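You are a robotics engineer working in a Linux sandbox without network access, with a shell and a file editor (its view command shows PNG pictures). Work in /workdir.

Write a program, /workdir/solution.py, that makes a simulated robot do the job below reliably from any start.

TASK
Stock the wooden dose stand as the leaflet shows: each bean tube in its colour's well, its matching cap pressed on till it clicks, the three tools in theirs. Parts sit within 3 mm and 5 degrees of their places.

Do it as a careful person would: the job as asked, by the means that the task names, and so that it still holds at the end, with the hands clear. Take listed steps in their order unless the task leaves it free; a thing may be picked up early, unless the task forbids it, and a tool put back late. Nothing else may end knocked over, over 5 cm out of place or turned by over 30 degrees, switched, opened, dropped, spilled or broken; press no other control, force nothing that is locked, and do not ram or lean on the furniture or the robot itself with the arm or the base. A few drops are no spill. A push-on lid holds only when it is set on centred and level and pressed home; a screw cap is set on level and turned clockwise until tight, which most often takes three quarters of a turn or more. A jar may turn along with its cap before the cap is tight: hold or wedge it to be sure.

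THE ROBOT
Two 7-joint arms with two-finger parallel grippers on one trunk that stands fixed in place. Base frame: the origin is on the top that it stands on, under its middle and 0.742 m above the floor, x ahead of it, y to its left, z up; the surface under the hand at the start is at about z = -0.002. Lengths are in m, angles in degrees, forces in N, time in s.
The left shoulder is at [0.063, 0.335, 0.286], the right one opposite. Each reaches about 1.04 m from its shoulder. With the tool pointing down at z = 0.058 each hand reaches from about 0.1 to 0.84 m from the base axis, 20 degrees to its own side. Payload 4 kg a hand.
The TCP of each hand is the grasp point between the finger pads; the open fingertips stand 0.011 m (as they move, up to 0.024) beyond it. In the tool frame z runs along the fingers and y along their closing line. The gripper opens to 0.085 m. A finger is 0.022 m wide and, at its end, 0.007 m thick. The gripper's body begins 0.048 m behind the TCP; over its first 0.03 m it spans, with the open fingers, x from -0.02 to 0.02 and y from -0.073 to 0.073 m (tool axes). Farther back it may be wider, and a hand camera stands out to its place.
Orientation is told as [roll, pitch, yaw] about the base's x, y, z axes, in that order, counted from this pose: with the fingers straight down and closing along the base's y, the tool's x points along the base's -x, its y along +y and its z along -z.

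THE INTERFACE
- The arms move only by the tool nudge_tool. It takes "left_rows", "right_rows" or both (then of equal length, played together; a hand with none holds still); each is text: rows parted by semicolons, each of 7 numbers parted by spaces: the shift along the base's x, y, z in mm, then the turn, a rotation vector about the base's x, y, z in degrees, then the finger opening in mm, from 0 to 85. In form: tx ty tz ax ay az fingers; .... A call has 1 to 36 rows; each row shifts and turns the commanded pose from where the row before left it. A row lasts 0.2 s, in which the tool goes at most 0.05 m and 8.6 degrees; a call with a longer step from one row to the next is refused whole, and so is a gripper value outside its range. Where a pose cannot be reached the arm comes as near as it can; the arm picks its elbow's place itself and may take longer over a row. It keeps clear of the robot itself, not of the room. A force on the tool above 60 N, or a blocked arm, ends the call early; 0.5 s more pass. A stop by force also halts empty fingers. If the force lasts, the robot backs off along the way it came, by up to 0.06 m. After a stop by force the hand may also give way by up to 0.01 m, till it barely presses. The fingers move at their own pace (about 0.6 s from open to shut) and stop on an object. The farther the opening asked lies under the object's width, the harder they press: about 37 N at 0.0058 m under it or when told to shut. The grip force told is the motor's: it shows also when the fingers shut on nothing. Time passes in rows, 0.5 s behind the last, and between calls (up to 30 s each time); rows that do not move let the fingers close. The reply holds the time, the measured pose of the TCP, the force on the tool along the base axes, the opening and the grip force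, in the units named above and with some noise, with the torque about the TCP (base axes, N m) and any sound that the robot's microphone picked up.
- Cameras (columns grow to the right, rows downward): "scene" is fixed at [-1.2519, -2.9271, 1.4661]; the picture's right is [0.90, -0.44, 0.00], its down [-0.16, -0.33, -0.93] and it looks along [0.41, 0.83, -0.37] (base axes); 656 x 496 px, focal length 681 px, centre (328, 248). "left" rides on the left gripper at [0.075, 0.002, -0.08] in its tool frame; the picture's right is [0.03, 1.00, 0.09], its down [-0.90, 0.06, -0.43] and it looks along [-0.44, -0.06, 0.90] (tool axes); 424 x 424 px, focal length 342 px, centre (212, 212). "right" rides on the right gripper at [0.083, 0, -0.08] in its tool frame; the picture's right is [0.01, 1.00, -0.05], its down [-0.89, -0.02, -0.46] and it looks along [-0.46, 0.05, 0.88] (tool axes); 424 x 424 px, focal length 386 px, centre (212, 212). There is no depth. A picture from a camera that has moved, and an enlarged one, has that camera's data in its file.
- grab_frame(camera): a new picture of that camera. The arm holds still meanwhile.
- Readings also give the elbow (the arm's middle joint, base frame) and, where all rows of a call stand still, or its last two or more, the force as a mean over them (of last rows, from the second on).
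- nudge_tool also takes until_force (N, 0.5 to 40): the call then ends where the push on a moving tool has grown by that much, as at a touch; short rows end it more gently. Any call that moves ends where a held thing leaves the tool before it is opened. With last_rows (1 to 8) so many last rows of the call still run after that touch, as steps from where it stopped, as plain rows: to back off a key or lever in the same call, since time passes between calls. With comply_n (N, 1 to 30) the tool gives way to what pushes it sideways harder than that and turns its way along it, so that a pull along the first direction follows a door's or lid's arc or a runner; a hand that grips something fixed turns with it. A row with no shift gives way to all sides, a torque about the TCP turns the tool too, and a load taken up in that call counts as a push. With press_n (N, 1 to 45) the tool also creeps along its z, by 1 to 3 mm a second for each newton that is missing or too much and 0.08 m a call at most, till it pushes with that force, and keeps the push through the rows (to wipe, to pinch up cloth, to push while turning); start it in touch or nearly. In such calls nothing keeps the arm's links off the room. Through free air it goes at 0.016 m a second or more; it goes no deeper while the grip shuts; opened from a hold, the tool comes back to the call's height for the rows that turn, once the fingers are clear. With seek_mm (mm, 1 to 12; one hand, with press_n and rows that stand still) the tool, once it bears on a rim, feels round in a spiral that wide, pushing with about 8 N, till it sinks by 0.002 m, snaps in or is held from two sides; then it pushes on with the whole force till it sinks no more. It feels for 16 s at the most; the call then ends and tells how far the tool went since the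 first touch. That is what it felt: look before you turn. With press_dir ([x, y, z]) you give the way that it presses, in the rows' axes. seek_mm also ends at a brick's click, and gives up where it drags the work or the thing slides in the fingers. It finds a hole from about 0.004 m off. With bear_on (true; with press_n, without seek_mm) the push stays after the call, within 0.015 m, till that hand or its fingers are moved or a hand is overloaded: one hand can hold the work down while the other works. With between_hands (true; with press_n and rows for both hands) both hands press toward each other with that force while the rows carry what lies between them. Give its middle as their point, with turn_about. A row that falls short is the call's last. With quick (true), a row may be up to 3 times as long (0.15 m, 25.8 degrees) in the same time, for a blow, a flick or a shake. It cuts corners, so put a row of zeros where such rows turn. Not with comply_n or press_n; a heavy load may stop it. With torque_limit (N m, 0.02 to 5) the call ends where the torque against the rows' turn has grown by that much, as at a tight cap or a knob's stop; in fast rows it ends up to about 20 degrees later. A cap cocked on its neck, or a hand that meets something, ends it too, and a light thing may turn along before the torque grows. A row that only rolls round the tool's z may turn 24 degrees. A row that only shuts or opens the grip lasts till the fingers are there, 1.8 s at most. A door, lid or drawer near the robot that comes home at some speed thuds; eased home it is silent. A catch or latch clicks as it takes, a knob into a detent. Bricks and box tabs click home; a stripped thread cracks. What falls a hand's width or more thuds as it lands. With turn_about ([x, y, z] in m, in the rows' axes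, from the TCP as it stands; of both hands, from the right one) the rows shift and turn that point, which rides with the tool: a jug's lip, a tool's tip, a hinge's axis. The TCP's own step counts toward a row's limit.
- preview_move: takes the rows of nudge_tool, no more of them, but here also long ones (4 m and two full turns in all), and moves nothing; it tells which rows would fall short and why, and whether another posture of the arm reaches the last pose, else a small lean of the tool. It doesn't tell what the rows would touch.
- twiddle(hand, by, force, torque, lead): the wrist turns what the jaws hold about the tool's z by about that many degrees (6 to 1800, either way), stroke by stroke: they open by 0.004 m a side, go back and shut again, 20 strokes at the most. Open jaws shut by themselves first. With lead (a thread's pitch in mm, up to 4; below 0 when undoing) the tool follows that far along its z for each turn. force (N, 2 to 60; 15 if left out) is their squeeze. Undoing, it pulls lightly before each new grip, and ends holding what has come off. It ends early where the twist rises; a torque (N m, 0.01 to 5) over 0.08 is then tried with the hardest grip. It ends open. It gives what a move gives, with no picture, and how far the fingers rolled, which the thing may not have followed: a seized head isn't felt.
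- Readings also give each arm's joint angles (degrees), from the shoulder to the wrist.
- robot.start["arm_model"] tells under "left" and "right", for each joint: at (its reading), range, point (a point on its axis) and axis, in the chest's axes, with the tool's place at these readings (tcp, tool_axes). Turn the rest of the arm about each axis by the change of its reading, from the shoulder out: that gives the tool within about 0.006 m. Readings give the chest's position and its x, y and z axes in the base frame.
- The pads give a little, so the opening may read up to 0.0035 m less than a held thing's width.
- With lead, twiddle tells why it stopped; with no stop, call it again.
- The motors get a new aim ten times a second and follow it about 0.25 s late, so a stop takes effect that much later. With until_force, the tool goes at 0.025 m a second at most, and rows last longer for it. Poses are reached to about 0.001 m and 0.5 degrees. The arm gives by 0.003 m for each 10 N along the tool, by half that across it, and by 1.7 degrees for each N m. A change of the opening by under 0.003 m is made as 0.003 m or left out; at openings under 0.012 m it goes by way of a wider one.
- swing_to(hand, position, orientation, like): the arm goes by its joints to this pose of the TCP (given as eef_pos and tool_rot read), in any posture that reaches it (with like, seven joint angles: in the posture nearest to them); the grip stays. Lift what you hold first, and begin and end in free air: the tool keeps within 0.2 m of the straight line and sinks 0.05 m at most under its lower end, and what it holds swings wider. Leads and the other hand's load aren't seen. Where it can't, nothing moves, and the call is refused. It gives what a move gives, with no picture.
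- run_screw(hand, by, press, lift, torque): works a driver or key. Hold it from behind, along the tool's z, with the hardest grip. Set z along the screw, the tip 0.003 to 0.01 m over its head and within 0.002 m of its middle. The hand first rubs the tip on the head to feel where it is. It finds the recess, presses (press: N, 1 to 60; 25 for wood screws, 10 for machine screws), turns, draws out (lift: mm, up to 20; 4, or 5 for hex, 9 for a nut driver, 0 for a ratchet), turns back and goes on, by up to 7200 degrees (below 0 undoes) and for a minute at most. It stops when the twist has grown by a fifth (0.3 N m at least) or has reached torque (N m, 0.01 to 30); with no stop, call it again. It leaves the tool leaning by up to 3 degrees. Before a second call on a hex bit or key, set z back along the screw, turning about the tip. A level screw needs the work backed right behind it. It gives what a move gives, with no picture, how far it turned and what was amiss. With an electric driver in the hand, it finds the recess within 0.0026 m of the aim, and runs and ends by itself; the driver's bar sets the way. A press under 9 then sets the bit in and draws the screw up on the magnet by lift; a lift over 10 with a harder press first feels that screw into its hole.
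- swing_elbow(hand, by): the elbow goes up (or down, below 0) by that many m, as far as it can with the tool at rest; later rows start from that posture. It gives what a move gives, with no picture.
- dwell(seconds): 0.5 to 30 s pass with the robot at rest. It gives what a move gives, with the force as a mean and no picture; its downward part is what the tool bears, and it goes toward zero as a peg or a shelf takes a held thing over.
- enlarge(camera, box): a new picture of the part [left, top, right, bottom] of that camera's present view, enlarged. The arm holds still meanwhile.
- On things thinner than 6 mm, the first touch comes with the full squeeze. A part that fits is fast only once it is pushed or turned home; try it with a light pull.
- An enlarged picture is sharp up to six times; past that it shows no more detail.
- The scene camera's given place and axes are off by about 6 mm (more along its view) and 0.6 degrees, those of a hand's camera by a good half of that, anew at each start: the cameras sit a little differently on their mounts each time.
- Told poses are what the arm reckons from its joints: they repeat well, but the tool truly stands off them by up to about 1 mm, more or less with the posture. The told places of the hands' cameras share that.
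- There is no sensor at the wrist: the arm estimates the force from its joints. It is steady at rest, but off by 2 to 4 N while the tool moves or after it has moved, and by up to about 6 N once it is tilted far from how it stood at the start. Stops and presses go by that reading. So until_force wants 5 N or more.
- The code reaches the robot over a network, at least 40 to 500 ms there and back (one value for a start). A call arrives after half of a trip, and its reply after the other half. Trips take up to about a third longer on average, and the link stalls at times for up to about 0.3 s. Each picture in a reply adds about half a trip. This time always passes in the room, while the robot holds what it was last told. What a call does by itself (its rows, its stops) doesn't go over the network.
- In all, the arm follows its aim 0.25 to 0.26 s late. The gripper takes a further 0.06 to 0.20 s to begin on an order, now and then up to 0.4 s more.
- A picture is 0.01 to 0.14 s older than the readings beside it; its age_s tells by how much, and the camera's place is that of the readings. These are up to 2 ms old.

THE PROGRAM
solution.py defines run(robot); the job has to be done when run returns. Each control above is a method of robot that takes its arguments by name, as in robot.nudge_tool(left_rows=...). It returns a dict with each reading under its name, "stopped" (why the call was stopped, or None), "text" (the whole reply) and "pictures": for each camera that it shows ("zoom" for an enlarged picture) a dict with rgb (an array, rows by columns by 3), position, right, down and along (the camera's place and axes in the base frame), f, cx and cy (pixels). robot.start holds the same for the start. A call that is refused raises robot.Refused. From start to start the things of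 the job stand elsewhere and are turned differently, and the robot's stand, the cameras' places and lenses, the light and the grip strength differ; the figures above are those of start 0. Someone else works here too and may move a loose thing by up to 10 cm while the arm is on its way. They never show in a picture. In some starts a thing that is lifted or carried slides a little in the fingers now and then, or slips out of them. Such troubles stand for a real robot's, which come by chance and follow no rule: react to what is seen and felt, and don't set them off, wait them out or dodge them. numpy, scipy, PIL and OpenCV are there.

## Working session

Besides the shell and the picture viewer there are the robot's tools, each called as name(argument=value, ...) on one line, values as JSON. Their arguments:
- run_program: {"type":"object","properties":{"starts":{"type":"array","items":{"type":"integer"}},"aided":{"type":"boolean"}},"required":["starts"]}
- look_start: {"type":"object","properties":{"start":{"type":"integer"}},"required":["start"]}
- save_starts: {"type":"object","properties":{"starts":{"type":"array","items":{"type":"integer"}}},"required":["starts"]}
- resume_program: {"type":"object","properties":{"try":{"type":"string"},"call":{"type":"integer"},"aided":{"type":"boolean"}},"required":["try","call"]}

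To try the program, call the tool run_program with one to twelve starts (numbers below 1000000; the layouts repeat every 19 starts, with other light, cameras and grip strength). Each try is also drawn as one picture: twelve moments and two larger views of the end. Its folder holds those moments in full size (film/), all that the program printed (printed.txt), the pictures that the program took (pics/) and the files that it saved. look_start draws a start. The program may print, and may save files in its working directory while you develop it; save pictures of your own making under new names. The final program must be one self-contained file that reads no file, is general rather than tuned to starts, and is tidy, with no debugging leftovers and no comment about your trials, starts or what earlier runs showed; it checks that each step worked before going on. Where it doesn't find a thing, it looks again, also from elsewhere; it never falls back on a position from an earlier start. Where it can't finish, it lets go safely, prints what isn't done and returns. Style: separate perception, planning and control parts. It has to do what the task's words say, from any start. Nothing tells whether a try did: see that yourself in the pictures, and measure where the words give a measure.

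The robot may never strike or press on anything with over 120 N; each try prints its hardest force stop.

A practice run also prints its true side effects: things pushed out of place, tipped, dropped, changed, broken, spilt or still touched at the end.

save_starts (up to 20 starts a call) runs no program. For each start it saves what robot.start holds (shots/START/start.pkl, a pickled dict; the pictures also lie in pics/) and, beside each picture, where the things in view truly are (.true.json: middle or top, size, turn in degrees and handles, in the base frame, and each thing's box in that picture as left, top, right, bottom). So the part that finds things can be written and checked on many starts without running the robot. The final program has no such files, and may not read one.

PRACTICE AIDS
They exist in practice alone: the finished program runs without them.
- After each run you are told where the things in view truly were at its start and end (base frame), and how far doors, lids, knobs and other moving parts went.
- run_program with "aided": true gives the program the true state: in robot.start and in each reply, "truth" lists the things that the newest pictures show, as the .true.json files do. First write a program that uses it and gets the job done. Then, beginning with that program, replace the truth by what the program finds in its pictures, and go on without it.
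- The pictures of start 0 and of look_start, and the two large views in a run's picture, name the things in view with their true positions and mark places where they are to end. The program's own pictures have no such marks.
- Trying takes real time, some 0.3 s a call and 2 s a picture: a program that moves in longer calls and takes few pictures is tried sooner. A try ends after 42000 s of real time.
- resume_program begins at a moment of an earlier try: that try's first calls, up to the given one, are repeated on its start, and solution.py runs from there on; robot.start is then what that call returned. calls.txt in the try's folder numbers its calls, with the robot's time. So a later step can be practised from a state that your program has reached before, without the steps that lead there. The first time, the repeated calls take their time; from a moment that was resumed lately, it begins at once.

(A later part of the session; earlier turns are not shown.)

```bash
cd /workdir; ls src dev; wc -l src/*
```

```text
dev:
build.sh
cache
cal.py
cams.pkl
capdata.py
close.py
cmp.py
cover.py
data
ed.py
elbow_run.py
elbow_t.py
ends.py
ep.py
eps
eps_t.py
explore_t.py
follow_t.py
grain_t.py
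inhand.py
ins.py
lg.sh
lib0.py
lite.py
load.py
m0.png
m1.png
m2.png
meas.py
mkeps.py
mkroutes.py
mksights.py
mont.py
phys_run.py
plan2.py
plantest.py
prof.py
replay.py
restsim.py
room.pkl
room.py
route_t.py
routes0.pkl
routes1.pkl
s.png
scene_t.py
sheet.py
show.py
sights.pkl
slide_t.py
sm.py
src_018
src_019
src_024
srch.py
stand_t.py
survey_run.py
true.pkl
two.sh
wrap.py

src:
10_geometry.py
15_kit.py
20_perception.py
21_stand.py
22_room.py
23_parts.py
24_clutter.py
25_scene.py
30_planning.py
31_transfer.py
40_control.py
50_job.py
   203 src/10_geometry.py
   176 src/15_kit.py
   120 src/20_perception.py
   154 src/21_stand.py
   101 src/22_room.py
   302 src/23_parts.py
    16 src/24_clutter.py
   211 src/25_scene.py
   194 src/30_planning.py
   241 src/31_transfer.py
   161 src/40_control.py
   420 src/50_job.py
  2299 total
```

```bash
cd /workdir && cat runs/026_start130/log.txt | cut -c1-220 | head -60; cat runs/026_start130/printed.txt | head; echo; cat runs/026_start116/log.txt | cut -c1-220 | head -40; cat dev/wrap.py
```

```text
explore t=0/0
  tour t=25/14
  feel True off [ 0.3 -0.  20.3]
  feel True off [ 0.2  0.6 20.1]
  SURVEY corner [0.728 0.36 ] -5.5 leaf 2 hold 1 missing [] doubt [] off {'cap6': 83}
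complete tube0 t=249/228
complete tube1 t=249/228
complete tube2 t=249/228
complete tube3 t=249/228
complete tube4 t=249/228
complete cap0 t=249/228
complete cap1 t=249/228
complete cap2 t=249/228
complete cap3 t=249/228
complete cap4 t=249/228
complete tube5 t=249/228
complete tube6 t=249/228
complete cap5 t=249/228
complete cap6 t=249/228
complete funnel9 t=249/228
complete brush8 t=249/228
complete mister7 t=249/228
follow mister7 v23-26 False 0.20 moved [0. 0. 0.] true-seen [-0.4 -0.6  1.1] tilt 0 
follow funnel9 v23-26 False 0.37 moved [0. 0. 0.] true-seen [ 0.4 -0.2  0.8] tilt 0 
complete funnel9 t=289/256
complete brush8 t=289/256
complete mister7 t=289/256
The stand is stocked.
END calls 221 swings 59 pics 27 cpu 36 real 261 MB 550

explore t=0/0
  tour t=22/12
  feel True off [ 0.7 -0.5 18.6]
  feel True off [-0.1  0.6 18.7]
  find v0-21 0.48 tube3@[0.121 0.227 0.046] ax[-0.01  0.    1.  ] true-seen [  32.  -134.7    0.4] tilt 0 51s
  SURVEY corner [0.664 0.423] 2.5 leaf 2 hold 1 missing [] doubt ['tube3'] off {'tube4': 3}
complete tube0 t=287/306
complete tube1 t=287/306
complete tube2 t=287/306
complete tube3 t=287/306
complete tube4 t=287/306
complete cap0 t=287/306
complete cap1 t=287/306
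complete cap2 t=287/306
complete cap3 t=287/306
complete cap4 t=287/306
complete tube5 t=287/306
complete tube6 t=287/306
complete cap5 t=287/306
complete cap6 t=287/306
complete funnel9 t=287/306
complete brush8 t=287/306
complete mister7 t=287/306
stand v23-26 True moved 1.5
follow funnel9 v23-26 False 0.00 moved [0. 0. 0.]  
complete funnel9 t=324/326
complete brush8 t=324/326
complete mister7 t=324/326
The stand is stocked.
END calls 191 swings 44 pics 27 cpu 49 real 330 MB 544


# ---------------------------------------------------------------- dev wrapper
import sys,pickle,time,os,traceback,resource
DEV=dict(drop=0.0,offset=0.0,steps=None,seed=0)
NAMES={TUBE:'bean tube',CAP:'tube cap',MISTER:'bean mister',BRUSH:'grinder brush',FUNNEL:'dosing funnel'}
def plain(o):
    if isinstance(o,Shape): return ('@shape',o.name)
    if isinstance(o,Cloud): return ('@cloud',o.tree.data.astype('f4'),o.radius)
    if isinstance(o,(Part,Stand,Rod,Block,Palette,Scene,Contact)): return ('@obj',type(o).__name__,plain(vars(o)))
    if isinstance(o,dict): return {plain(k):plain(v) for k,v in o.items()}
    if isinstance(o,(list,tuple,set)): return type(o)(plain(v) for v in o)
    return o
_run=run
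def run(robot):
    real=sys.stdout; sys.stdout=open('log.txt','w',buffering=1); np.set_printoptions(suppress=True,linewidth=200,precision=3)
    G=dict(depth=0,n=0,truth=[],tag=[],crew=None,calls=0,drops=0); rec=open('rec.pkl','wb'); T0=time.time(); rng=np.random.default_rng(DEV['seed']+int(1e4*robot.start['left_eef_pos'][0]))
    pickle.dump({k:robot.start[k] for k in ('arm_model','chest position')},rec)
    def say(*a): print('  '*G['depth']+' '.join(str(x) for x in a))
    def desc(p): return f'{p.shape.name}{p.well}@{p.middle.round(3)} ax{p.axis.round(2)}'
    def err(p):
        c=[t for t in G['truth'] if t['name']==NAMES[p.shape]]
        if not c: return ''
        t=min(c,key=lambda t:norm(np.array(t['centre'])-p.middle)); return f"true-seen {((np.array(t['centre'])-p.middle)/MM).round(1)} tilt {t['tilt']}"
    def show(x):
        if isinstance(x,Part): return desc(x)
        if isinstance(x,Contact): return f'{G["crew"].active.name} {np.round(np.array(yaw_and_tilt(x.pose))/DEG)} m{x.merit:.2f} o{x.opening:.3f}'+('' if x.stroke is None else f' stroke {x.stroke}')
        if isinstance(x,tuple) and len(x)==2 and isinstance(x[0],Shape): return f'{x[0].name}{x[1]}'
        if isinstance(x,list) and x and isinstance(x[0],View): return f'v{x[0].n}-{x[-1].n}'
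        if isinstance(x,(bool,np.bool_)): return str(x)
        return ''
    def trace(cls,name,before=True):
        f=getattr(cls,name)
        def g(self,*a,**k):
            if before: say(name,*filter(None,map(show,a)),'t=%.0f/%.0f'%(G['crew'].link.readings['time_s'],time.time()-T0))
            G['depth']+=1; G['tag'].append(name)
            try: r=f(self,*a,**k)
            finally: G['depth']-=1; G['tag'].pop()
            if not before or r is False: say(name,'->',show(r))
            return r
        setattr(cls,name,g)
    def patch(cls,name):
        def deco(g):
            f=getattr(cls,name); setattr(cls,name,lambda self,*a,**k:g(f,self,*a,**k))
        return deco
    @patch(Crew,'__init__')
    def _(f,self,r): f(self,r); G['crew']=self
    @patch(Crew,'explore')
    def _(f,self):
        f(self); S=self.scene; self.arms[0].look(); E={}
        for s,p in S.parts.items(): E[s]=min([norm(np.array(t['centre'])-p.middle) for t in G['all'] if t['name']==NAMES[p.shape]],default=9)
        say('SURVEY corner',S.corner[:2,3],'%.1f'%(bearing(S.corner[:3,0])/DEG),'leaf',len(S.leaflets),'hold',len(S.holder),'missing',[show(s) for s in STEPS if s not in S.parts],'doubt',[show(s) for s in S.doubtful],'off',{show(s):round(e/MM) for s,e in E.items() if e>2.5*MM})
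    @patch(Link,'call')
    def _(f,self,c,**k):
        r=f(self,c,**k); G['calls']+=1
        if c=='enlarge': G['truth']=r.get('truth',[]); G.setdefault('all',[]).extend(G['truth'] if 'explore' in G['tag'] else []); G['pic']=r['pictures']['zoom']
        elif 'heard' in r['text'] or 'seek_mm' in k or r['stopped'] and 'as was asked' not in r['stopped']:
            say('TEXT',[l[:250] for l in r['text'].split('\n') if not l.startswith(('left','right','chest','time_s'))],'F',r[G['crew'].active.name+'_contact_force'])
        return r
    @patch(Arm,'look')
    def _(f,self):
        if time.time()-T0>DEV.get('limit',3000): raise KeyboardInterrupt('dev limit')
        v=f(self); v.n=G['n']; G['n']+=1; p=dict(G['pic']); p['rgb']=cv2.imencode('.png',p['rgb'])[1]
        pickle.dump(dict(n=v.n,pic=p,hand=self.name,mount=self.mount,err=self.camera_error,width=self.width,pose=self.pose,truth=G['truth'],tag='/'.join(G['tag']),step=plain(G.get('step')),scene=plain(G['crew'].scene),load=plain(self.load)),rec); rec.flush()
        return v
    @patch(Scene,'fitted')
    def _(f,self,*a,**k): r=f(self,*a,**k); G['score']=r[0]; return r
    @patch(Scene,'follow')
    def _(f,self,step,views):
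        p=self.parts[step]; r=f(self,step,views); q=self.parts.get(step,p)
        if len(views)==1 or not r: say('follow',show(step),show(views),r,'%.2f'%G['score'],'moved',((q.middle-p.middle)/MM).round(1),err(q),'' if q.axis[2]>0.99 else q.axis)
        return r
    @patch(Scene,'find')
    def _(f,self,step,views,*a):
        t=time.time(); s,p=f(self,step,views,*a)
        G['fs']=s
        if 'quiet' in G['tag']: pass
        elif 'explore' not in G['tag'] or s<0.8 or p.axis[2]<0.99: say('find',show(views),'%.2f'%s,desc(p),err(p),'%.0fs'%(time.time()-t))
        return s,p
    @patch(Scene,'examine')
    def _(f,self,step,views):
        G['tag'].append('quiet'); r=f(self,step,views); G['tag'].pop(); p=self.parts.get(step)
        say('examine',show(step),show(views),r,'%.2f'%G.get('fs',0),*((desc(p),err(p)) if p else ())); return r
    @patch(Job,'sight')
    def _(f,self,arm,on_rim):
        load=arm.load; f(self,arm,on_rim); r=arm.load; q=r.moved(arm.pose); A=turned(yaw_and_tilt(arm.pose)[0]); d=(q.foot-load.moved(arm.pose).foot)@A/MM
        say('sight v%d'%(G['n']-1),'' if norm(d)<0.1 else f'{"SLID" if norm(d)>1.4 else "adj"} {d.round(1)} {angle_between(r.axis,load.axis)/DEG:.1f}deg',err(q),'foot-seat',((q.foot-self.scene.stand.seat(*r.step).foot)@A/MM).round(1))
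    @patch(Scene,'follow_stand')
    def _(f,self,views,*a,**k):
        w=self.stand.wells; r=f(self,views,*a,**k); d=norm(self.stand.wells-w).max()/MM
        if not r or d>1.2: say('stand',show(views),r,'moved %.1f'%d)
        return r
    @patch(Arm,'seek')
    def _(f,self):
        p=self.pose; f(self); say('SEEK went',((self.pose[:3,3]-p[:3,3])@p[:3,:3]/MM).round(1))
    @patch(Arm,'feel')
    def _(f,self,goal,*a):
        if G['tag'][-1]=='insert' and DEV['offset'] and not a:
            o=DEV['offset']*rng.uniform(0.3,1)*heading(rng.uniform(0,7)); say('OFFSET',(o@goal[:3,:3]/MM).round(1)); self.slide(shifted(self.aim,o)); goal=shifted(goal,o)
        r=f(self,goal,*a)
        if r or not a: say('feel',r,'off',((self.pose[:3,3]-goal[:3,3])/MM).round(1))
        return r
    @patch(Arm,'travel')
    def _(f,self,corners):
        if self.load and G['drop'] and G['tag'][-2]=='insert':
            G['drop']=False; G['drops']+=1; P=self.reach.sweep(corners,0.6); k=rng.integers(1,len(P)+1); a=max(k-6,0)
            if a: self.follow(P[:a])
            rows=[r.split() for r in self.rows(P[a:k]).split(';')]
            for r in rows[-3:]: r[-1]='%.1f'%(self.width/MM+14)
            self.link.call('nudge_tool',**{self.name+'_rows':';'.join(' '.join(r) for r in rows)}); self.aim=self.pose
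            say('DEVDROP',desc(self.load.moved(self.pose))); self.load=None; self.opening=self.width; raise Setback('dev drop')
        f(self,corners); d=norm(self.read('elbow')-self.reach.elbow(self.pose))
        if d>0.026: say('drift %.3f'%d)
    LEG=open('legs.pkl','wb')
    @patch(Arm,'follow')
    def _(f,self,poses,**k):
        q=self.read('joint angles'); r=f(self,poses,**k)
        if len(poses) and norm(self.read('elbow')-self.reach.elbow(self.pose))>0.028: pickle.dump((self.name,q,np.array(poses),self.read('joint angles'),self.read('elbow'),'/'.join(G['tag'])),LEG); LEG.flush()
        return r
    @patch(Arm,'raise_elbow')
    def _(f,self):
        d=norm(self.read('elbow')-self.reach.elbow(self.pose)); f(self); e=norm(self.read('elbow')-self.reach.elbow(self.pose)); G['swings']=G.get('swings',0)+1
        if d>0.04 or e>0.02: say('swing %.3f %.3f'%(d,e),self.read('joint angles').round())
    @patch(Job,'complete')
    def _(f,self,step):
        G['step']=step; G['drop']=rng.random()<DEV['drop']
        if DEV['steps'] and STEPS.index(step) not in DEV['steps']: self.done.add(step); return True
        for k in range(DEV.get('repeat',0)*(step[0] is not CAP)):
            if f(self,step):
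                try:
                    self.fetch(step)
                    if k%2==0: self.deliver(False)
                except Setback as e: say('dev',e)
                G['drop']=rng.random()<DEV['drop']
        return f(self,step)
    for n in ('complete','search','fetch','drag','make_room','insert','lay_over','press_home'): trace(Job,n)
    trace(Crew,'explore'); trace(Crew,'tour'); trace(Crew,'approach',False)
    try: _run(robot)
    except BaseException: traceback.print_exc(file=sys.stdout)
    say('END calls',G['calls'],'swings',G.get('swings'),'pics',G['n'],'cpu %.0f'%time.process_time(),'real %.0f'%(time.time()-T0),'MB',resource.getrusage(0).ru_maxrss//1024)
    sys.stdout=real
```

```bash
cd /workdir && cat src/25_scene.py src/50_job.py
```

```text
RESTING = np.array([4 * MM, 4 * MM, 0.3 * MM, 0.2 * DEG, 0.2 * DEG, 6 * DEG])
LEANING = np.array([4 * MM, 4 * MM, 4 * MM, 6 * DEG, 6 * DEG, 6 * DEG])
NUDGED, MOVED = 0.014, 0.11
FAINT, LIKELY, CLEAR = 0.4, 0.51, 0.72


class Scene:
    """What is known of the room, of the table and of the things on it."""

    def __init__(self, views, stand, posts):
        self.stand = stand
        self.posts = posts
        self.palette = Palette(views, stand)
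        edges = EdgeMap(views, stand.table_height)
        self.corner = find_corner(edges)
        leaflet = find_leaflet(views, edges, stand)
        self.leaflets = [leaflet, *find_next_leaflet(views, leaflet)]
        self.holder = []
        self.clutter = []
        self.parts = {}
        self.held = None
        self.doubtful = set()
        self.last_places = {}
        self.refuted = {step: [] for step in STEPS}

    @property
    def floor(self):
        return self.stand.table_height

    @property
    def supports(self):
        return [self.stand.block, *self.holder]

    @property
    def screens(self):
        return [*self.leaflets, *self.posts]

    @property
    def walls(self):
        return [Block(self.corner, low, high) for low, high in WALLS]

    def rods(self, *but):
        return [part.rod for step, part in self.parts.items() if step not in but]

    def solids(self, *but):
        return [*self.supports, *self.screens, *self.rods(*but)]

    def obstacles(self, *but):
        return [*self.solids(*but), *self.walls, *self.clutter]

    def is_seated(self, step):
        part, seat = self.parts[step], self.stand.seat(*step)
        return norm(part.middle - seat.middle) < 3 * MM and angle_between(part.axis, UP) < 5 * DEG

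    def survey(self, views):
        """Takes stock of the whole table."""
        self.holder = find_holder(views, self.stand)
        self.update(views)
        self.clutter = [find_clutter(views, self.palette, self.solids(), self.corner)]

    def update(self, views):
        """Checks the stand and the loose parts in the views, and looks for the missing parts."""
        self.locate_stand(views)
        for step, part in list(self.parts.items()):
            if not self.is_seated(step) and sum(view.shows(part.middle) for view in views) >= 3:
                self.follow(step, views)
        for step in sorted(STEPS, key=lambda step: (step[0] is FUNNEL, step[1] >= WHITE)):
            if step not in self.parts and step != self.held:
                self.spot(step, views)

    def spot(self, step, views):
        """Takes note of the best match for a missing part, if there is any."""
        score, part = self.find(step, views, CLEAR, self.refuted[step])
        if score >= FAINT:
            self.parts[step] = part
            if score < CLEAR or angle_between(part.axis, UP) > 5 * DEG:
                self.doubtful.add(step)

    def examine(self, step, views):
        """Finds out how a part lies, in close views of where it is thought to be. If they do not
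        show it, it is missing, and a later match at that place will count for less."""
        self.doubtful.discard(step)
        if len(views) < 2:
            return True
        part = self.parts.pop(step)
        matches = [self.judge(guess, views, LEANING, 0.15, []) for guess in (part, part.flipped)]
        score, match = max(self.find(step, views, np.inf, []), *matches, key=lambda found: found[0])
        if score < LIKELY:
            self.last_places[step] = part.middle
            self.refuted[step].append(part)
            return False
        if norm(match.middle - part.middle) > 0.05:
            self.doubtful.add(step)
        if part.shape is CAP:
            match = right_way_round(match, views, self.solids(), part.axis)
        self.parts[step] = match
        self.clutter = [cloud.without(match.rod) for cloud in self.clutter]
        return True

    def bases(self, part):
        """The points that a part may rest on, and those that it may stand on besides."""
        table = level_grid(WORK_AREA, 3 * MM, self.floor).reshape(-1, 3)
        level = [table[clearance(table[:, None], 0, self.supports) > 2 * MM]]
        sunk = [[self.stand.seat(part.shape, well).foot for well in range(len(WELLS))]]
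        for block in self.supports:
            level.append(table[block.distance(table) < MM] * (1, 1, 0) + block.pose[2, 3] * UP)
        if self.holder and part.shape is not CAP:
            sunk.append(level[-1] - HOLDER_DEPTH * part.scale * UP)
        return np.vstack(level), np.vstack(sunk)

    def attitudes(self, part):
        """Upright, upside down, lying and leaning: the places that a part's first cue may have,
        its axes, its freedom in a fit, and the doubt in such a match."""
        shape, (level, sunk), slope = part.shape, self.bases(part), lying_slope(part.shape)
        lying = shape.profile[0, 2] * np.cos(slope) + shape.cue_height * np.sin(slope)
        sideways = turned(np.arange(0, 360, 9) * DEG, np.pi / 2 - slope)[:, :, 2]
        for bases, height, axes, doubt in ((np.vstack([level, sunk]), shape.cue_height, [UP], 0.0),
                                           (level, shape.height - shape.cue_height, [-UP], 0.04),
                                           (level, lying, sideways, 0.04)):
            yield bases + height * part.scale * UP, np.array(axes), RESTING, doubt
        space = lattice(*(np.arange(*span, 6 * MM) for span in (*WORK_AREA, (0.012, 0.13))))
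        spiral = turned(np.arange(400) * 137.5 * DEG, np.arccos(np.linspace(1, -1, 400)))
        yield space + self.floor * UP, spiral[:, :, 2], LEANING, 0.1

    def find(self, step, views, enough, refuted):
        """The score and the pose of the best match for a part, or of one that is good enough."""
        part = self.stand.seat(*step)
        solids = [*self.solids((TUBE, part.well)), *self.walls]
        best = (0.0, part)
        for places, axes, freedom, doubt in self.attitudes(part):
            places = hinted(views, part, self.palette, places)
            places = places[clearance(places[:, None], 0, solids) > 0.3 * part.radius]
            places = places[:100000 // len(axes)]
            feet = places[:, None] - part.shape.cue_height * part.scale * axes
            guesses = replace(part, foot=feet.reshape(-1, 3), axis=np.tile(axes, (len(places), 1)))
            for count, share in ((40, 0.5), (10, 0.25)):
                guesses = scattered(self.sift(guesses, views, refuted, count), share * freedom, 80)
            guesses = self.sift(guesses, views, refuted, 3)
            for index in range(len(guesses.foot)):
                score, match = self.judge(guesses[index], views, freedom, doubt, refuted)
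                if score > best[0]:
                    best = (score, match)
            if best[0] >= enough:
                break
        return best

    def sift(self, guesses, views, refuted, count):
        """The best few of a stack of guesses."""
        scores = score_guesses(views, guesses, self.palette, self.supports, self.screens)
        best = np.argsort(-scores)[:40 * count]
        return leaders(guesses[best], scores[best] - self.objections(guesses[best], refuted), count)

    def judge(self, guess, views, freedom, doubt, refuted):
        score, part = self.fitted(guess, views, freedom)
        return score - doubt - self.objections(part[None], refuted)[0], part

    def objections(self, guesses, refuted):
        """What speaks against each of a stack of guesses: that it floats, that it cuts into other
        things without standing in a hole, or that the part was not there at a closer look."""
        points = skin(guesses)
        sunk = clearance(points[..., None, :], 0, self.supports)
        sunk = np.maximum(sunk, np.minimum(self.stand.bore_room(points), 0)).min(axis=-1)
        gaps = np.minimum(np.where(guesses.axis[:, 2] > 0.997, np.maximum(sunk, 0), sunk),
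                          clearance(points, 0, [*self.screens, *self.rods(*self.doubtful)]))
        gaps = np.minimum(gaps, points[..., 2].min(axis=1) - self.floor)
        return (0.4 * ramp(np.abs(gaps), 3.5 * MM, 9 * MM)
                + sum(0.2 * (norm(guesses.middle - part.middle) < 0.015) for part in refuted))

    def fitted(self, guess, views, freedom):
        """The score and the pose of a guess once it is fitted to the views."""
        solids = self.solids(guess.step)
        showing = [view for view in views if view.shows(guess.middle)]
        part = fit_part(guess, showing, freedom, solids)
        return score_guesses(views, part[None], self.palette, solids)[0], part

    def follow(self, step, views):
        """Measures a part anew; False if it is not seen about where it was, and so is in doubt."""
        part = self.parts[step]
        shifts = level_grid(((-9 * MM, 9 * MM),) * 2, 1.5 * MM, 0.0).reshape(-1, 3)
        guesses = replace(part, foot=part.foot + shifts, axis=np.tile(part.axis, (len(shifts), 1)))
        scores = score_guesses(views, guesses, self.palette, self.supports, self.screens)
        guess = guesses[np.argmax(scores - (norm(shifts) / 0.02) ** 2)]
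        score, match = self.fitted(guess, views, RESTING)
        if score < FAINT or match.distance_to(part) > 4.5 * MM:
            self.doubtful.add(step)
            return False
        self.parts[step] = match
        return True

    def locate_stand(self, views):
        """Looks for the stand near its last place and then farther off; False if it is not seen."""
        views = [view for view in views if view.shows(self.stand.wells).sum() >= 5][-4:]
        return len(views) >= 2 and any(self.follow_stand(views, span) for span in (NUDGED, MOVED))

    def follow_stand(self, views, span, solids=()):
        """Measures the stand anew, with the parts in it; False if it is not within the span."""
        seated = [step for step in self.parts if self.is_seated(step)]

        def hiding(stand):
            return [*solids, *self.rods(*seated), *(stand.seat(*step).rod for step in seated)]

        stand = match_stand(self.stand, views, hiding(self.stand), span)
        stand = fit_stand(stand, views, hiding(stand))
        if not self.palette.confirms(stand, views, hiding(stand)):
            return False
        for step in seated:
            self.parts[step] = self.parts[step].moved(stand.pose @ np.linalg.inv(self.stand.pose))
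        self.stand = stand
        return True


# ==================================================================================================
# The job
# ==================================================================================================

# Stations of the left arm, in its coordinates; the right arm mirrors them.
READY = (-27, 0.30, 0.39, 117, 0)
PARK = (-16, 0.30, 0.65, 180, 40)
OUTLOOKS = ((-16, 0.30, 0.595, 180, 17), (-17, 0.41, 0.42, 107, 8), (-45, 0.35, 0.48, 90, -6),
            (-52, 0.29, 0.42, 142, 3), (-24, 0.30, 0.42, 204, 5), (-31, 0.37, 0.42, 296, 8),
            (-37, 0.38, 0.55, 255, 38))
# The yaw and the tilt of the left hand for close pictures of the stand.
STAND_SIGHTS = ((270, 0), (180, -15), (90, 15), (0, 0))
SEARCH_SPOTS = lattice((0.1, 0.33, 0.56), (-0.4, -0.15, 0.1, 0.35), (0.0,))
ACTIONS_PER_STEP = 60
SETBACKS_PER_STEP = 9
LANDINGS = 8


class Crew:
    """The two arms at the table: one moves and looks while the other waits out of its way."""

    def __init__(self, robot):
        self.link = Link(robot)
        self.arms = [Arm(self.link, hand) for hand in HANDS]
        self.active = self.arms[0]
        self.scene = None

    def explore(self):
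        """Gets to know the table from high above it, and the cameras' errors from the stand."""
        for arm in reversed(self.arms):
            arm.rise(max(READY[2] - arm.aim[2, 3], 0))
            arm.follow(arm.reach.sweep([arm.coordinates, arm.reach.station(*READY)]))
            self.fly(arm, arm.reach.station(*PARK))
        posts = [*MAST, *(solid for arm in self.arms for solid in arm.reach.column)]
        for _ in range(3):
            far = self.tour()
            stand = find_stand(far)
            if stand is None:
                continue
            close, tops = zip(*(self.measure_stand(arm, stand) for arm in self.arms))
            if None in tops or np.ptp(tops) > 3 * MM:
                continue
            views = [*far, *itertools.chain(*close)]
            stand.pose[2, 3] = np.mean(tops)
            stand, errors = calibrate(views, stand)
            scene = Scene(far, stand, posts)
            if all(scene.palette.confirms(stand, group, []) for group in close):
                for arm in self.arms:
                    arm.camera_error = errors[arm.name]
                scene.survey(views)
                self.scene = scene
                return
        raise Setback("the dose stand was not found")

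    @staticmethod
    def fly(arm, goal):
        """Moves straight to coordinates high over the things on the table."""
        arm.travel([arm.coordinates, goal])

    def tour(self):
        """Views of the whole table; both arms begin and end parked."""
        views = []
        for arm in self.arms:
            for station in OUTLOOKS:
                self.fly(arm, arm.reach.station(*station))
                views.append(arm.look())
            self.fly(arm, arm.reach.station(*PARK))
        return views

    def measure_stand(self, arm, stand):
        """Close views of the stand, and the height of its top as the shut fingertips feel it."""
        side, views = np.sign(arm.reach.foot[1]), []
        for yaw, tilt in np.array(STAND_SIGHTS) * DEG:
            pose = tool_pose(stand.pose[:3, 3] + (-0.015, 0, 0.2), side * yaw, tilt)
            self.fly(arm, arm.reach.coordinates(pose))
            views.append(arm.look())
        touch = tool_pose(stand.wells[7:9].mean(axis=0) + finger_reach(0) * UP, np.pi)
        arm.opening = 0.0
        self.fly(arm, arm.reach.coordinates(shifted(touch, 0.18 * UP)))
        arm.slide(shifted(touch, 0.09 * UP))
        felt = arm.feel(shifted(touch, 0.02 * UP), 5 * MM) or arm.feel(shifted(touch, -0.02 * UP))
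        arm.rest()
        top = arm.pose[2, 3] - finger_reach(0) if felt else None
        arm.slide(shifted(touch, 0.18 * UP), ROW_SHIFT)
        arm.opening = FULL_OPENING
        self.fly(arm, arm.reach.station(*PARK))
        return views, top

    def planner(self, arm, *but):
        other = self.arms[1 - self.arms.index(arm)].reach
        parked = other.body(other.pose(other.station(*PARK)))
        return Planner(arm.reach, [*self.scene.obstacles(*but), *parked], self.scene.floor)

    def go(self, arm, pose, opening=FULL_OPENING):
        """Brings an arm to a pose, and empty fingers to an opening; False if no way is clear."""
        narrow = min(arm.opening, opening)
        hulls = loaded_hulls(arm.width, arm.load) if arm.load else [hand_hull(round(narrow, 3))]
        corners = self.planner(arm).route(arm.coordinates, arm.reach.coordinates(pose), hulls)
        if corners is None or not (arm is self.active or self.park()):
            return False
        self.active, arm.opening = arm, narrow
        arm.travel(corners)
        if not arm.load and opening > narrow:
            arm.set_fingers(opening)
        return True

    def park(self):
        reach = self.active.reach
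        return self.go(self.active, reach.pose(reach.station(*PARK)))

    def approach(self, options):
        """Brings an arm over the best of these pairs of arm and contact that it has a way to."""
        def merit(option):
            arm, contact = option
            turn = abs(arm.reach.coordinates(contact.pose)[3] - arm.coordinates[3])
            return contact.merit + 0.25 * (arm is self.active) - 0.04 * turn

        while options:
            arm, best = max(options, key=merit)
            if self.go(arm, best.above, best.opening):
                return best
            options = [(other, contact) for other, contact in options if other is not arm
                       or norm(rotation_between(contact.pose, best.pose)) > 40 * DEG]
        return None

    def look_around(self, point, distance):
        """Views of a point from several sides, by the nearer arm unless one holds a part."""
        arms = sorted(self.arms, key=lambda arm: norm(point - arm.reach.foot)
                      - 0.25 * (arm is self.active))
        views = []
        for arm in [self.active] if self.active.load else arms:
            if len(views) < 3:
                lookouts = self.planner(arm).lookouts(point, arm.mount, distance)
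                views += [arm.look() for pose in lookouts if self.go(arm, pose)]
        return views

    def scan(self, point):
        """Groups of views: around a point, then of the whole table, then of it piece by piece."""
        point = point * (1, 1, 0)
        yield self.look_around(point, 0.4)
        if self.park():
            yield self.tour()
        for spot in sorted(SEARCH_SPOTS, key=lambda spot: norm(spot - point)):
            yield self.look_around(spot, 0.33)


class Job:
    """Works through the leaflet's steps, each time with the action that is due next."""

    def __init__(self, crew, done):
        self.crew = crew
        self.scene = crew.scene
        self.random = np.random.default_rng(0)
        self.done = done
        self.failures = dict.fromkeys(STEPS, 0)
        self.setbacks = 0

    def next_step(self):
        """The step that is due, or None. One that has failed gets another turn after the others."""
        due = [(shape, well) for shape, well in STEPS
               if (shape, well) not in self.done and self.failures[shape, well] < 2
               and (shape is not CAP or (TUBE, well) in self.done)]
        return min(due, key=self.failures.get, default=None)

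    def work(self):
        self.complete_all()
        self.inspect()
        self.complete_all()
        self.crew.park()

    def complete_all(self):
        for step in itertools.islice(iter(self.next_step, None), 3 * len(STEPS)):
            self.failures[step] += not self.complete(step)
        if self.crew.active.load:
            self.deliver(False)

    def inspect(self):
        """Looks over the stocked stand; a tool that has been knocked out of it is due again."""
        scene = self.scene
        views = self.crew.look_around(scene.stand.pose[:3, 3], 0.42)
        if scene.locate_stand(views):
            for step in self.done.intersection(TOOL_STEPS):
                if not (scene.follow(step, views) and scene.is_seated(step)):
                    self.done.remove(step)

    def complete(self, step):
        """Works on a step till its part sits in its place, or is free and waits for neighbours that
        had to make room for it; False if neither comes about."""
        link, scene = self.crew.link, self.scene
        link.heard_click, self.setbacks = False, 0
        for _ in range(ACTIONS_PER_STEP):
            load, is_due = self.crew.active.load, step == self.next_step()
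            try:
                if load:
                    self.deliver(load.step == step and is_due)
                    if load.step == step and not is_due:
                        return True
                elif scene.doubtful:
                    self.examine(min(scene.doubtful, key=STEPS.index))
                elif step not in scene.parts:
                    if not self.search(step):
                        break
                elif not scene.is_seated(step):
                    if not (self.fetch(step) or self.drag(step) or self.make_room(step)):
                        raise Setback("there is no way to take it")
                elif step[0] is CAP and not link.heard_click:
                    self.press_home(step)
                else:
                    self.done.add(step)
                    return True
            except Setback as setback:
                print(f"{step_name(step)}: {setback}")
                scene.doubtful |= {step} & scene.parts.keys()
                self.setbacks += 1
                if self.setbacks == SETBACKS_PER_STEP:
                    break
        return False

    def examine(self, step):
        return self.scene.examine(step, self.crew.look_around(self.scene.parts[step].middle, 0.26))

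    def search(self, step):
        """Looks for a missing part, and closely at whatever may be it; False if it is nowhere."""
        scene = self.scene
        scene.refuted[step].clear()
        for views in self.crew.scan(scene.last_places.get(step, scene.stand.pose[:3, 3])):
            scene.update(views)
            for _ in range(3):
                if step in scene.parts:
                    if self.examine(step):
                        return True
                    scene.spot(step, views)
        return step in scene.parts

    def options(self, plan, step):
        """What a planner's method offers for a part, by either arm. After setbacks chance has a
        say, so that the same mistake is not made over and over."""
        part, seat = self.scene.parts[step], self.scene.stand.seat(*step)
        spread = 0.1 * np.clip(self.setbacks - 1, 0, 3)
        return [(arm, replace(contact, merit=self.random.normal(contact.merit, spread)))
                for arm in self.crew.arms
                for contact in plan(self.crew.planner(arm, step), part, seat)]

    def fetch(self, step):
        """Takes a part up; False if there is no way to it."""
        pick = self.crew.approach(self.options(Planner.picks, step))
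        if pick is None:
            return False
        arm = self.crew.active
        try:
            self.pinch(arm, self.scene.parts[step], pick)
        except Setback:
            arm.set_fingers(pick.opening)
            arm.slide(pick.above)
            raise
        with self.carrying(arm):
            arm.rise(pick.rise)
        return True

    def pinch(self, arm, planned, pick):
        """Comes down on a part and shuts the fingers on it, guided by the hand's camera."""
        def aim():
            view, part = arm.look(), self.scene.parts[planned.step]
            if view.shows(part.middle) and not self.scene.follow(part.step, [view]):
                raise Setback("it is not where it was")
            return carried_along(pick.pose, planned, self.scene.parts[part.step])

        goal = aim()
        arm.slide(shifted(goal, pick.rise * UP))
        if arm.feel(goal, 5 * MM) and arm.pose[2, 3] > goal[2, 3] + 2 * MM:
            raise Setback("the hand met something on its way down")
        arm.slide(aim() if planned.on_end else goal)
        arm.set_fingers(0.0)
        if not planned.radius < arm.width < 2 * planned.radius + 3 * MM:
            raise Setback("the fingers did not close on it")
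        arm.load = pinched(self.scene.parts[planned.step], arm.pose)

    @contextmanager
    def carrying(self, arm):
        """Keeps the scene told of what an arm holds, and of where the part left the fingers."""
        step = self.scene.held = arm.load.step
        self.scene.parts.pop(step, None)
        self.done.discard(step)
        try:
            yield
        finally:
            self.scene.last_places[step] = arm.pose[:3, 3]
            self.scene.held = step if arm.load else None

    def make_room(self, step):
        """Takes up a neighbour that is in a part's way: a loose one, or else an open tube."""
        scene = self.scene
        gaps = {other: scene.parts[step].rod.distance(part_hull(neighbour).centres).min()
                for other, neighbour in scene.parts.items()
                if other != step and (CAP, neighbour.well) not in self.done}
        near = [other for other in gaps if gaps[other] < 0.06]
        near.sort(key=lambda other: (other in self.done, gaps[other]))
        return any(map(self.fetch, near))

    def drag(self, step):
        """Draws a wedged part out under a fingertip; False if there is no way to do so."""
        drag = self.crew.approach(self.options(Planner.drags, step))
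        if drag is None:
            return False
        part, arm = self.scene.parts[step], self.crew.active
        if not arm.feel(shifted(drag.pose, -0.01 * UP)):
            arm.slide(drag.above)
            raise Setback("the fingertips did not find it")
        arm.rise(-2.5 * MM)
        arm.slide(shifted(arm.aim, drag.stroke), 3 * MM)
        arm.rise(0.05)
        self.scene.parts[step] = replace(part, foot=part.foot + drag.stroke / 2)
        self.scene.doubtful.add(step)
        return True

    def deliver(self, is_due):
        """Puts the held part into its seat, or else down where it can be taken in a better way."""
        arm = self.crew.active
        with self.carrying(arm):
            if not (is_due and self.insert(arm)):
                self.lay_over(arm)

    def hover(self, arm):
        """Brings the held part over its seat; the setting that is meant, or None."""
        planner = self.crew.planner(arm, (TUBE, arm.load.well))
        settings = planner.settings(arm.load, self.scene.stand.seat(*arm.load.step))
        return self.crew.approach([(arm, setting) for setting in settings])

    def sight(self, arm, on_rim):
        """Measures the stand and the held part, which may rest on its seat's rim, in one view."""
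        scene, view = self.scene, arm.look()
        part = arm.load.moved(arm.pose)
        found = scene.follow_stand([view], NUDGED, [part.rod])
        if on_rim:
            rim = scene.stand.seat(*part.step).at(part.shape.seat_depth)
            part = replace(part, foot=np.r_[part.foot[:2], rim[2]])
        part = follow_load(part, view, scene.stand, yaw_and_tilt(arm.pose)[0], on_rim)
        arm.load = part.moved(np.linalg.inv(arm.pose))
        if not (found or scene.locate_stand(self.crew.look_around(scene.stand.pose[:3, 3], 0.4))):
            raise Setback("the stand is not where it was")

    def insert(self, arm):
        """Lowers the held part into its seat and lets go; False if it does not go in. Where it
        lands on the rim it is lifted and aimed anew; feeling round may drag the loose stand along,
        so that comes last."""
        scene, step, depth = self.scene, arm.load.step, arm.load.shape.seat_depth
        if self.hover(arm) is None:
            return False
        on_rim, clear_height = False, arm.aim[2, 3]
        for attempt in range(LANDINGS):
            self.sight(arm, on_rim)
            setting = self.hover(arm)
            if setting is None:
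                break
            entered = setting.pose[2, 3] + 0.4 * depth
            on_rim = arm.land(shifted(setting.pose, (depth + 3 * MM) * UP), depth + 0.011)
            if on_rim and arm.pose[2, 3] > entered and attempt >= LANDINGS / 2:
                arm.seek()
            if on_rim and arm.pose[2, 3] <= entered:
                self.let_go(arm, setting, scene.stand.seat(*step))
                self.check_seated(arm, step)
                return True
        arm.rise(max(clear_height - arm.aim[2, 3], 0))
        return False

    def check_seated(self, arm, step):
        view = arm.look()
        self.scene.follow_stand([view], NUDGED)
        if not (self.scene.follow(step, [view]) and self.scene.is_seated(step)):
            raise Setback("it is not seen in its seat")

    def lay_over(self, arm):
        seat = self.scene.stand.seat(*arm.load.step)
        planners = [self.crew.planner(either) for either in self.crew.arms]
        layovers = self.crew.planner(arm).layovers(arm.load, seat, planners, self.random)
        layover = self.crew.approach([(arm, layover) for layover in layovers])
        if layover is None:
            raise Setback("there is no free spot to put it on")
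        arm.feel(shifted(layover.pose, -0.035 * UP))
        part = arm.load.moved(arm.pose)
        self.let_go(arm, layover, part)
        self.scene.doubtful.add(part.step)

    def let_go(self, arm, contact, part):
        """Opens the fingers from a part that now rests there, and lifts them clear of it."""
        arm.load, self.scene.parts[part.step] = None, part
        arm.set_fingers(contact.opening)
        arm.rise(clearing_rise(part, arm.pose))

    def press_home(self, step):
        """Presses a cap down with the shut fingertips till it clicks."""
        cap, arm = self.scene.stand.seat(*step), self.crew.active
        poses = tool_pose(cap.top + finger_reach(0) * UP, YAWS)
        presses = self.crew.planner(arm, step).rate(poses, 0.0, 0.015)
        press = self.crew.approach([(arm, press) for press in presses])
        if press is None:
            raise Setback("there is no way to press it")
        touched = arm.feel(shifted(press.pose, -9 * MM * UP))
        if touched and arm.pose[2, 3] < press.pose[2, 3] + 5 * MM:
            arm.press_till_click()
        arm.rise(0.04)
        if not self.crew.link.heard_click:
            raise Setback("it did not click")


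def step_name(step):
    shape, well = step
    return f"{COLOURS[well]} {shape.name}" if well < len(COLOURS) else shape.name


def run(robot):
    done = set()
    try:
        crew = Crew(robot)
        crew.explore()
        Job(crew, done).work()
    except Setback as setback:
        print(f"Stopped: {setback}")
    undone = [step_name(step) for step in STEPS if step not in done]
    print("Not done: " + ", ".join(undone) if undone else "The stand is stocked.")
```

```bash
cd /workdir && cat dev/load.py | head -80; cat dev/build.sh; cat dev/ends.py
```

```text
import glob,pickle,sys,time,os,warnings
from scipy.optimize import linear_sum_assignment
for _f in sorted(glob.glob('/workdir/src/*.py')): exec(compile(open(_f).read(),_f,'exec'))
np.set_printoptions(suppress=True,linewidth=200)
NAMES={TUBE:'bean tube',CAP:'tube cap',MISTER:'bean mister',BRUSH:'grinder brush',FUNNEL:'dosing funnel'}
SETS=sorted(glob.glob('/workdir/runs/009_*/survey.pkl')+glob.glob('/workdir/runs/01[34]_*/survey.pkl'))
def load(f,tags=('survey',)):
    d=pickle.load(open(f,'rb')); st=d['start']
    d['mounts']={h:np.linalg.inv(frame(Rotation.from_euler('xyz',st[h+'_tool_rot'],degrees=True).as_matrix()@FINGERS_DOWN,st[h+'_eef_pos']))@camera_pose(st['pictures'][h]) for h in HANDS}
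    d['err']={h:frame() for h in HANDS}
    g=lambda n:min([t for t in d['truth'] if t['name']==n],key=lambda t:t['centre'][2]); tt=[g(n) for n in NAMES.values()]
    c=f[:-4]+'.cal'
    if not os.path.exists(c):
        views=[view_of(d,v) for v in d['views'] if v.get('tag','survey')=='survey']
        floor=np.mean([[t['foot_top_z'][0],t['centre'][2]-t['size'][2]/2,t['foot_top_z'][1]-t['size'][2]] for t in (tt[0],tt[1],tt[4])])
        s=find_stand(views); s.pose[2,3]=d['stand'][0][2,3] if 'stand' in d else floor+0.0412*tt[0]['size'][2]/0.1005
        s,err=calibrate(views,s); pickle.dump((s.pose,s.scale,err),open(c,'wb'))
    p,sc,d['err']=pickle.load(open(c,'rb')); d['stand']=Stand(p,sc)
    return d,[view_of(d,v) for v in d['views'] if v.get('tag','survey') in tags]
def view_of(d,v,fine=False):
    w=View(join_quarters(v['pics'][0],v['pics'][1:]) if fine else v['pics'][0],v['hand'],d['mounts'][v['hand']],min(v.get('width',0.085),0.085)); w.pose=w.told@d['err'][v['hand']]; w.rec=v
    return w
def mosaic(views,z,step=0.002):
    xs=np.arange(0.9,-0.1,-step); ys=np.arange(0.7,-0.65,-step)
    return np.nan_to_num(overlay(views,lattice(xs,ys,[z]).reshape(len(xs),len(ys),3)))
def mpx(p,step=0.002): return np.stack([(0.7-p[...,1])/step,(0.9-p[...,0])/step],-1)
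def dots(im,uv,col=(0,255,0),r=0):
    for u,v in np.round(uv).reshape(-1,2).astype(int): cv2.circle(im,(int(u),int(v)),r,col,-1)
    return im
def save(ims,cols,f='/workdir/dev/s.png',gain=1.4):
    ims=[np.clip(i*float(gain),0,255).astype(np.uint8) for i in ims]
    ims=[np.dstack([i]*3) if i.ndim==2 else i for i in ims]
    H=max(i.shape[0] for i in ims); W=max(i.shape[1] for i in ims)
    ims=[np.pad(i,((0,H-i.shape[0]),(0,W-i.shape[1]),(0,0))) for i in ims]
    while len(ims)%cols: ims.append(ims[0]*0)
    if os.path.exists(f): os.remove(f)
    cv2.imwrite(f,np.vstack([np.hstack(ims[i:i+cols]) for i in range(0,len(ims),cols)])[...,::-1])
LITE=sorted(glob.glob('/workdir/dev/data/*.pkl'))
def lite(f,tags=('survey','park')):
    d=pickle.load(open(f if '/' in f else f'/workdir/dev/data/{f}.pkl','rb')); d['stand']=Stand(*d['stand'])
    return d,[view_of(d,v) for v in d['views'] if v.get('tag','survey') in tags]
SH={s.name:s for s in NAMES}
def tpart(d,t):
    sh=[s for s in NAMES if NAMES[s]==t['name']][0]
    return Part(sh,d['stand'].scale,np.r_[t['centre'][:2],(t['foot_top_z'][0]+t['centre'][2]-t['size'][2]/2+t['foot_top_z'][1]-t['size'][2])/3],UP)
def target(d,v):
    sh=SH[v.rec['tag'].split()[0][:-1]]; c=[t for t in v.rec['truth'] if t['name']==NAMES[sh]]
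    if not c: return None,None
    t=min(c,key=lambda t:norm(np.array(t['centre'][:2])-v.rec['pose'][:2,3])); return tpart(d,t),t
def crop(v,p,size=500,half=None,draw=True,others=()):
    c=v.project(p.middle); h=half or 0.6*np.ptp(v.project(part_hull(p).centres),axis=0).max(); k=size/2/h
    M=np.array([[k,0,size/2-k*c[0]],[0,k,size/2-k*c[1]]]); im=cv2.warpAffine(v.rgb,M,(size,size),flags=cv2.INTER_CUBIC)
    im*=150/np.percentile(im,90)
    for q,col in zip(([p] if draw else [])+list(others),((0,255,0),(255,0,0),(0,0,255))):
        P=facing(q,v.eye); pts,_=outline(q.shape,(v.eye-q.foot)@P[:3,:3]/q.scale,160); dots(im,v.project(transform(P,pts*q.scale))*k+M[:,2],col,1 if size>300 else 0)
    return im
def true_parts(d,V,pal,T=None):
    parts={}
    for sh in NAMES:
        P=[tpart(d,t) for t in (T or d['truth']) if t['name']==NAMES[sh]]
        P=[p for i,p in enumerate(P) if all(norm(p.foot-q.foot)>0.005 for q in P[:i])]
        if sh in (TUBE,CAP):
            G=Part(sh,P[0].scale,np.array([p.foot for p in P]),np.tile(UP,(len(P),1))); C=[]
            for w in range(7):
                s,n=np.sum([evidence(v,G,[pal.likeness(v,m,w) for m in sh.cues],G.foot[:,2]) for v in V],0); C.append(-(s/(n+1e-6))[-1]*(0.3 if w==6 else 1))
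            for w,i in zip(*linear_sum_assignment(np.array(C))): P[i].well=w; parts[sh,w]=P[i]
        elif P: w={MISTER:7,BRUSH:8,FUNNEL:9}[sh]; P[0].well=w; parts[sh,w]=P[0]
    return parts
def scene_of(d,V):
    R=[Reach(d['start']['arm_model'][h],np.array(d['start']['chest position'])) for h in HANDS]
    S=Scene([v for v in V if v.eye[2]>0.4],d['stand'],[*MAST,*R[0].column,*R[1].column]); S.holder=find_holder([v for v in V if v.eye[2]>0.4],S.stand); S.R=R
    return S
TP=pickle.load(open('/workdir/dev/true.pkl','rb'))
def fill(S,f):
    S.parts={(SH[k[0]],k[1]):Part(SH[k[0]],S.stand.scale,p,UP,k[1]) for k,p in TP[f if '/' in f else f'/workdir/dev/data/{f}.pkl'].items()}
import traceback
def _hook(t,e,tb): print(' < '.join(f'{os.path.basename(x.filename)}:{x.lineno}' for x in traceback.extract_tb(tb)[::-1][:6]),repr(e)[:300])
sys.excepthook=_hook
def cached(name):
    S=pickle.load(open(f'/workdir/dev/cache/{name}.pkl','rb'))
# usage: sh dev/build.sh ["DEV.update(...)"]   (no args: final build)
cd /workdir; if [ $# -eq 0 ]; then cat src/*.py > solution.py; else (cat src/*.py dev/wrap.py; echo "$1") > solution.py; fi; python3 -m py_compile solution.py; rm -rf __pycache__
# contact sheet of the last pictures of runs: ends.py '025*'
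import sys,glob,os,cv2,numpy as np
rows=[]
for d in sorted(glob.glob('/workdir/runs/'+sys.argv[1])):
    im=cv2.imread(d+'/film.png')[600:1000,760:1160]
    F=sorted(glob.glob(d+'/pics/*zoom.png'),key=lambda f:int(os.path.basename(f).split('_')[0]))
    ims=[cv2.resize(cv2.imread(F[i]),(300,300),interpolation=cv2.INTER_AREA) for i in (-10,-6,-2)]
    ims=[np.clip(i*(200/np.percentile(i,95)),0,255).astype('u1') for i in ims]
    cv2.putText(ims[0],d.split('start')[-1],(4,18),0,0.6,(0,255,255),2); rows.append(np.vstack(ims))
if os.path.exists('/workdir/dev/s.png'): os.remove('/workdir/dev/s.png')
cv2.imwrite('/workdir/dev/s.png',np.hstack(rows))
```

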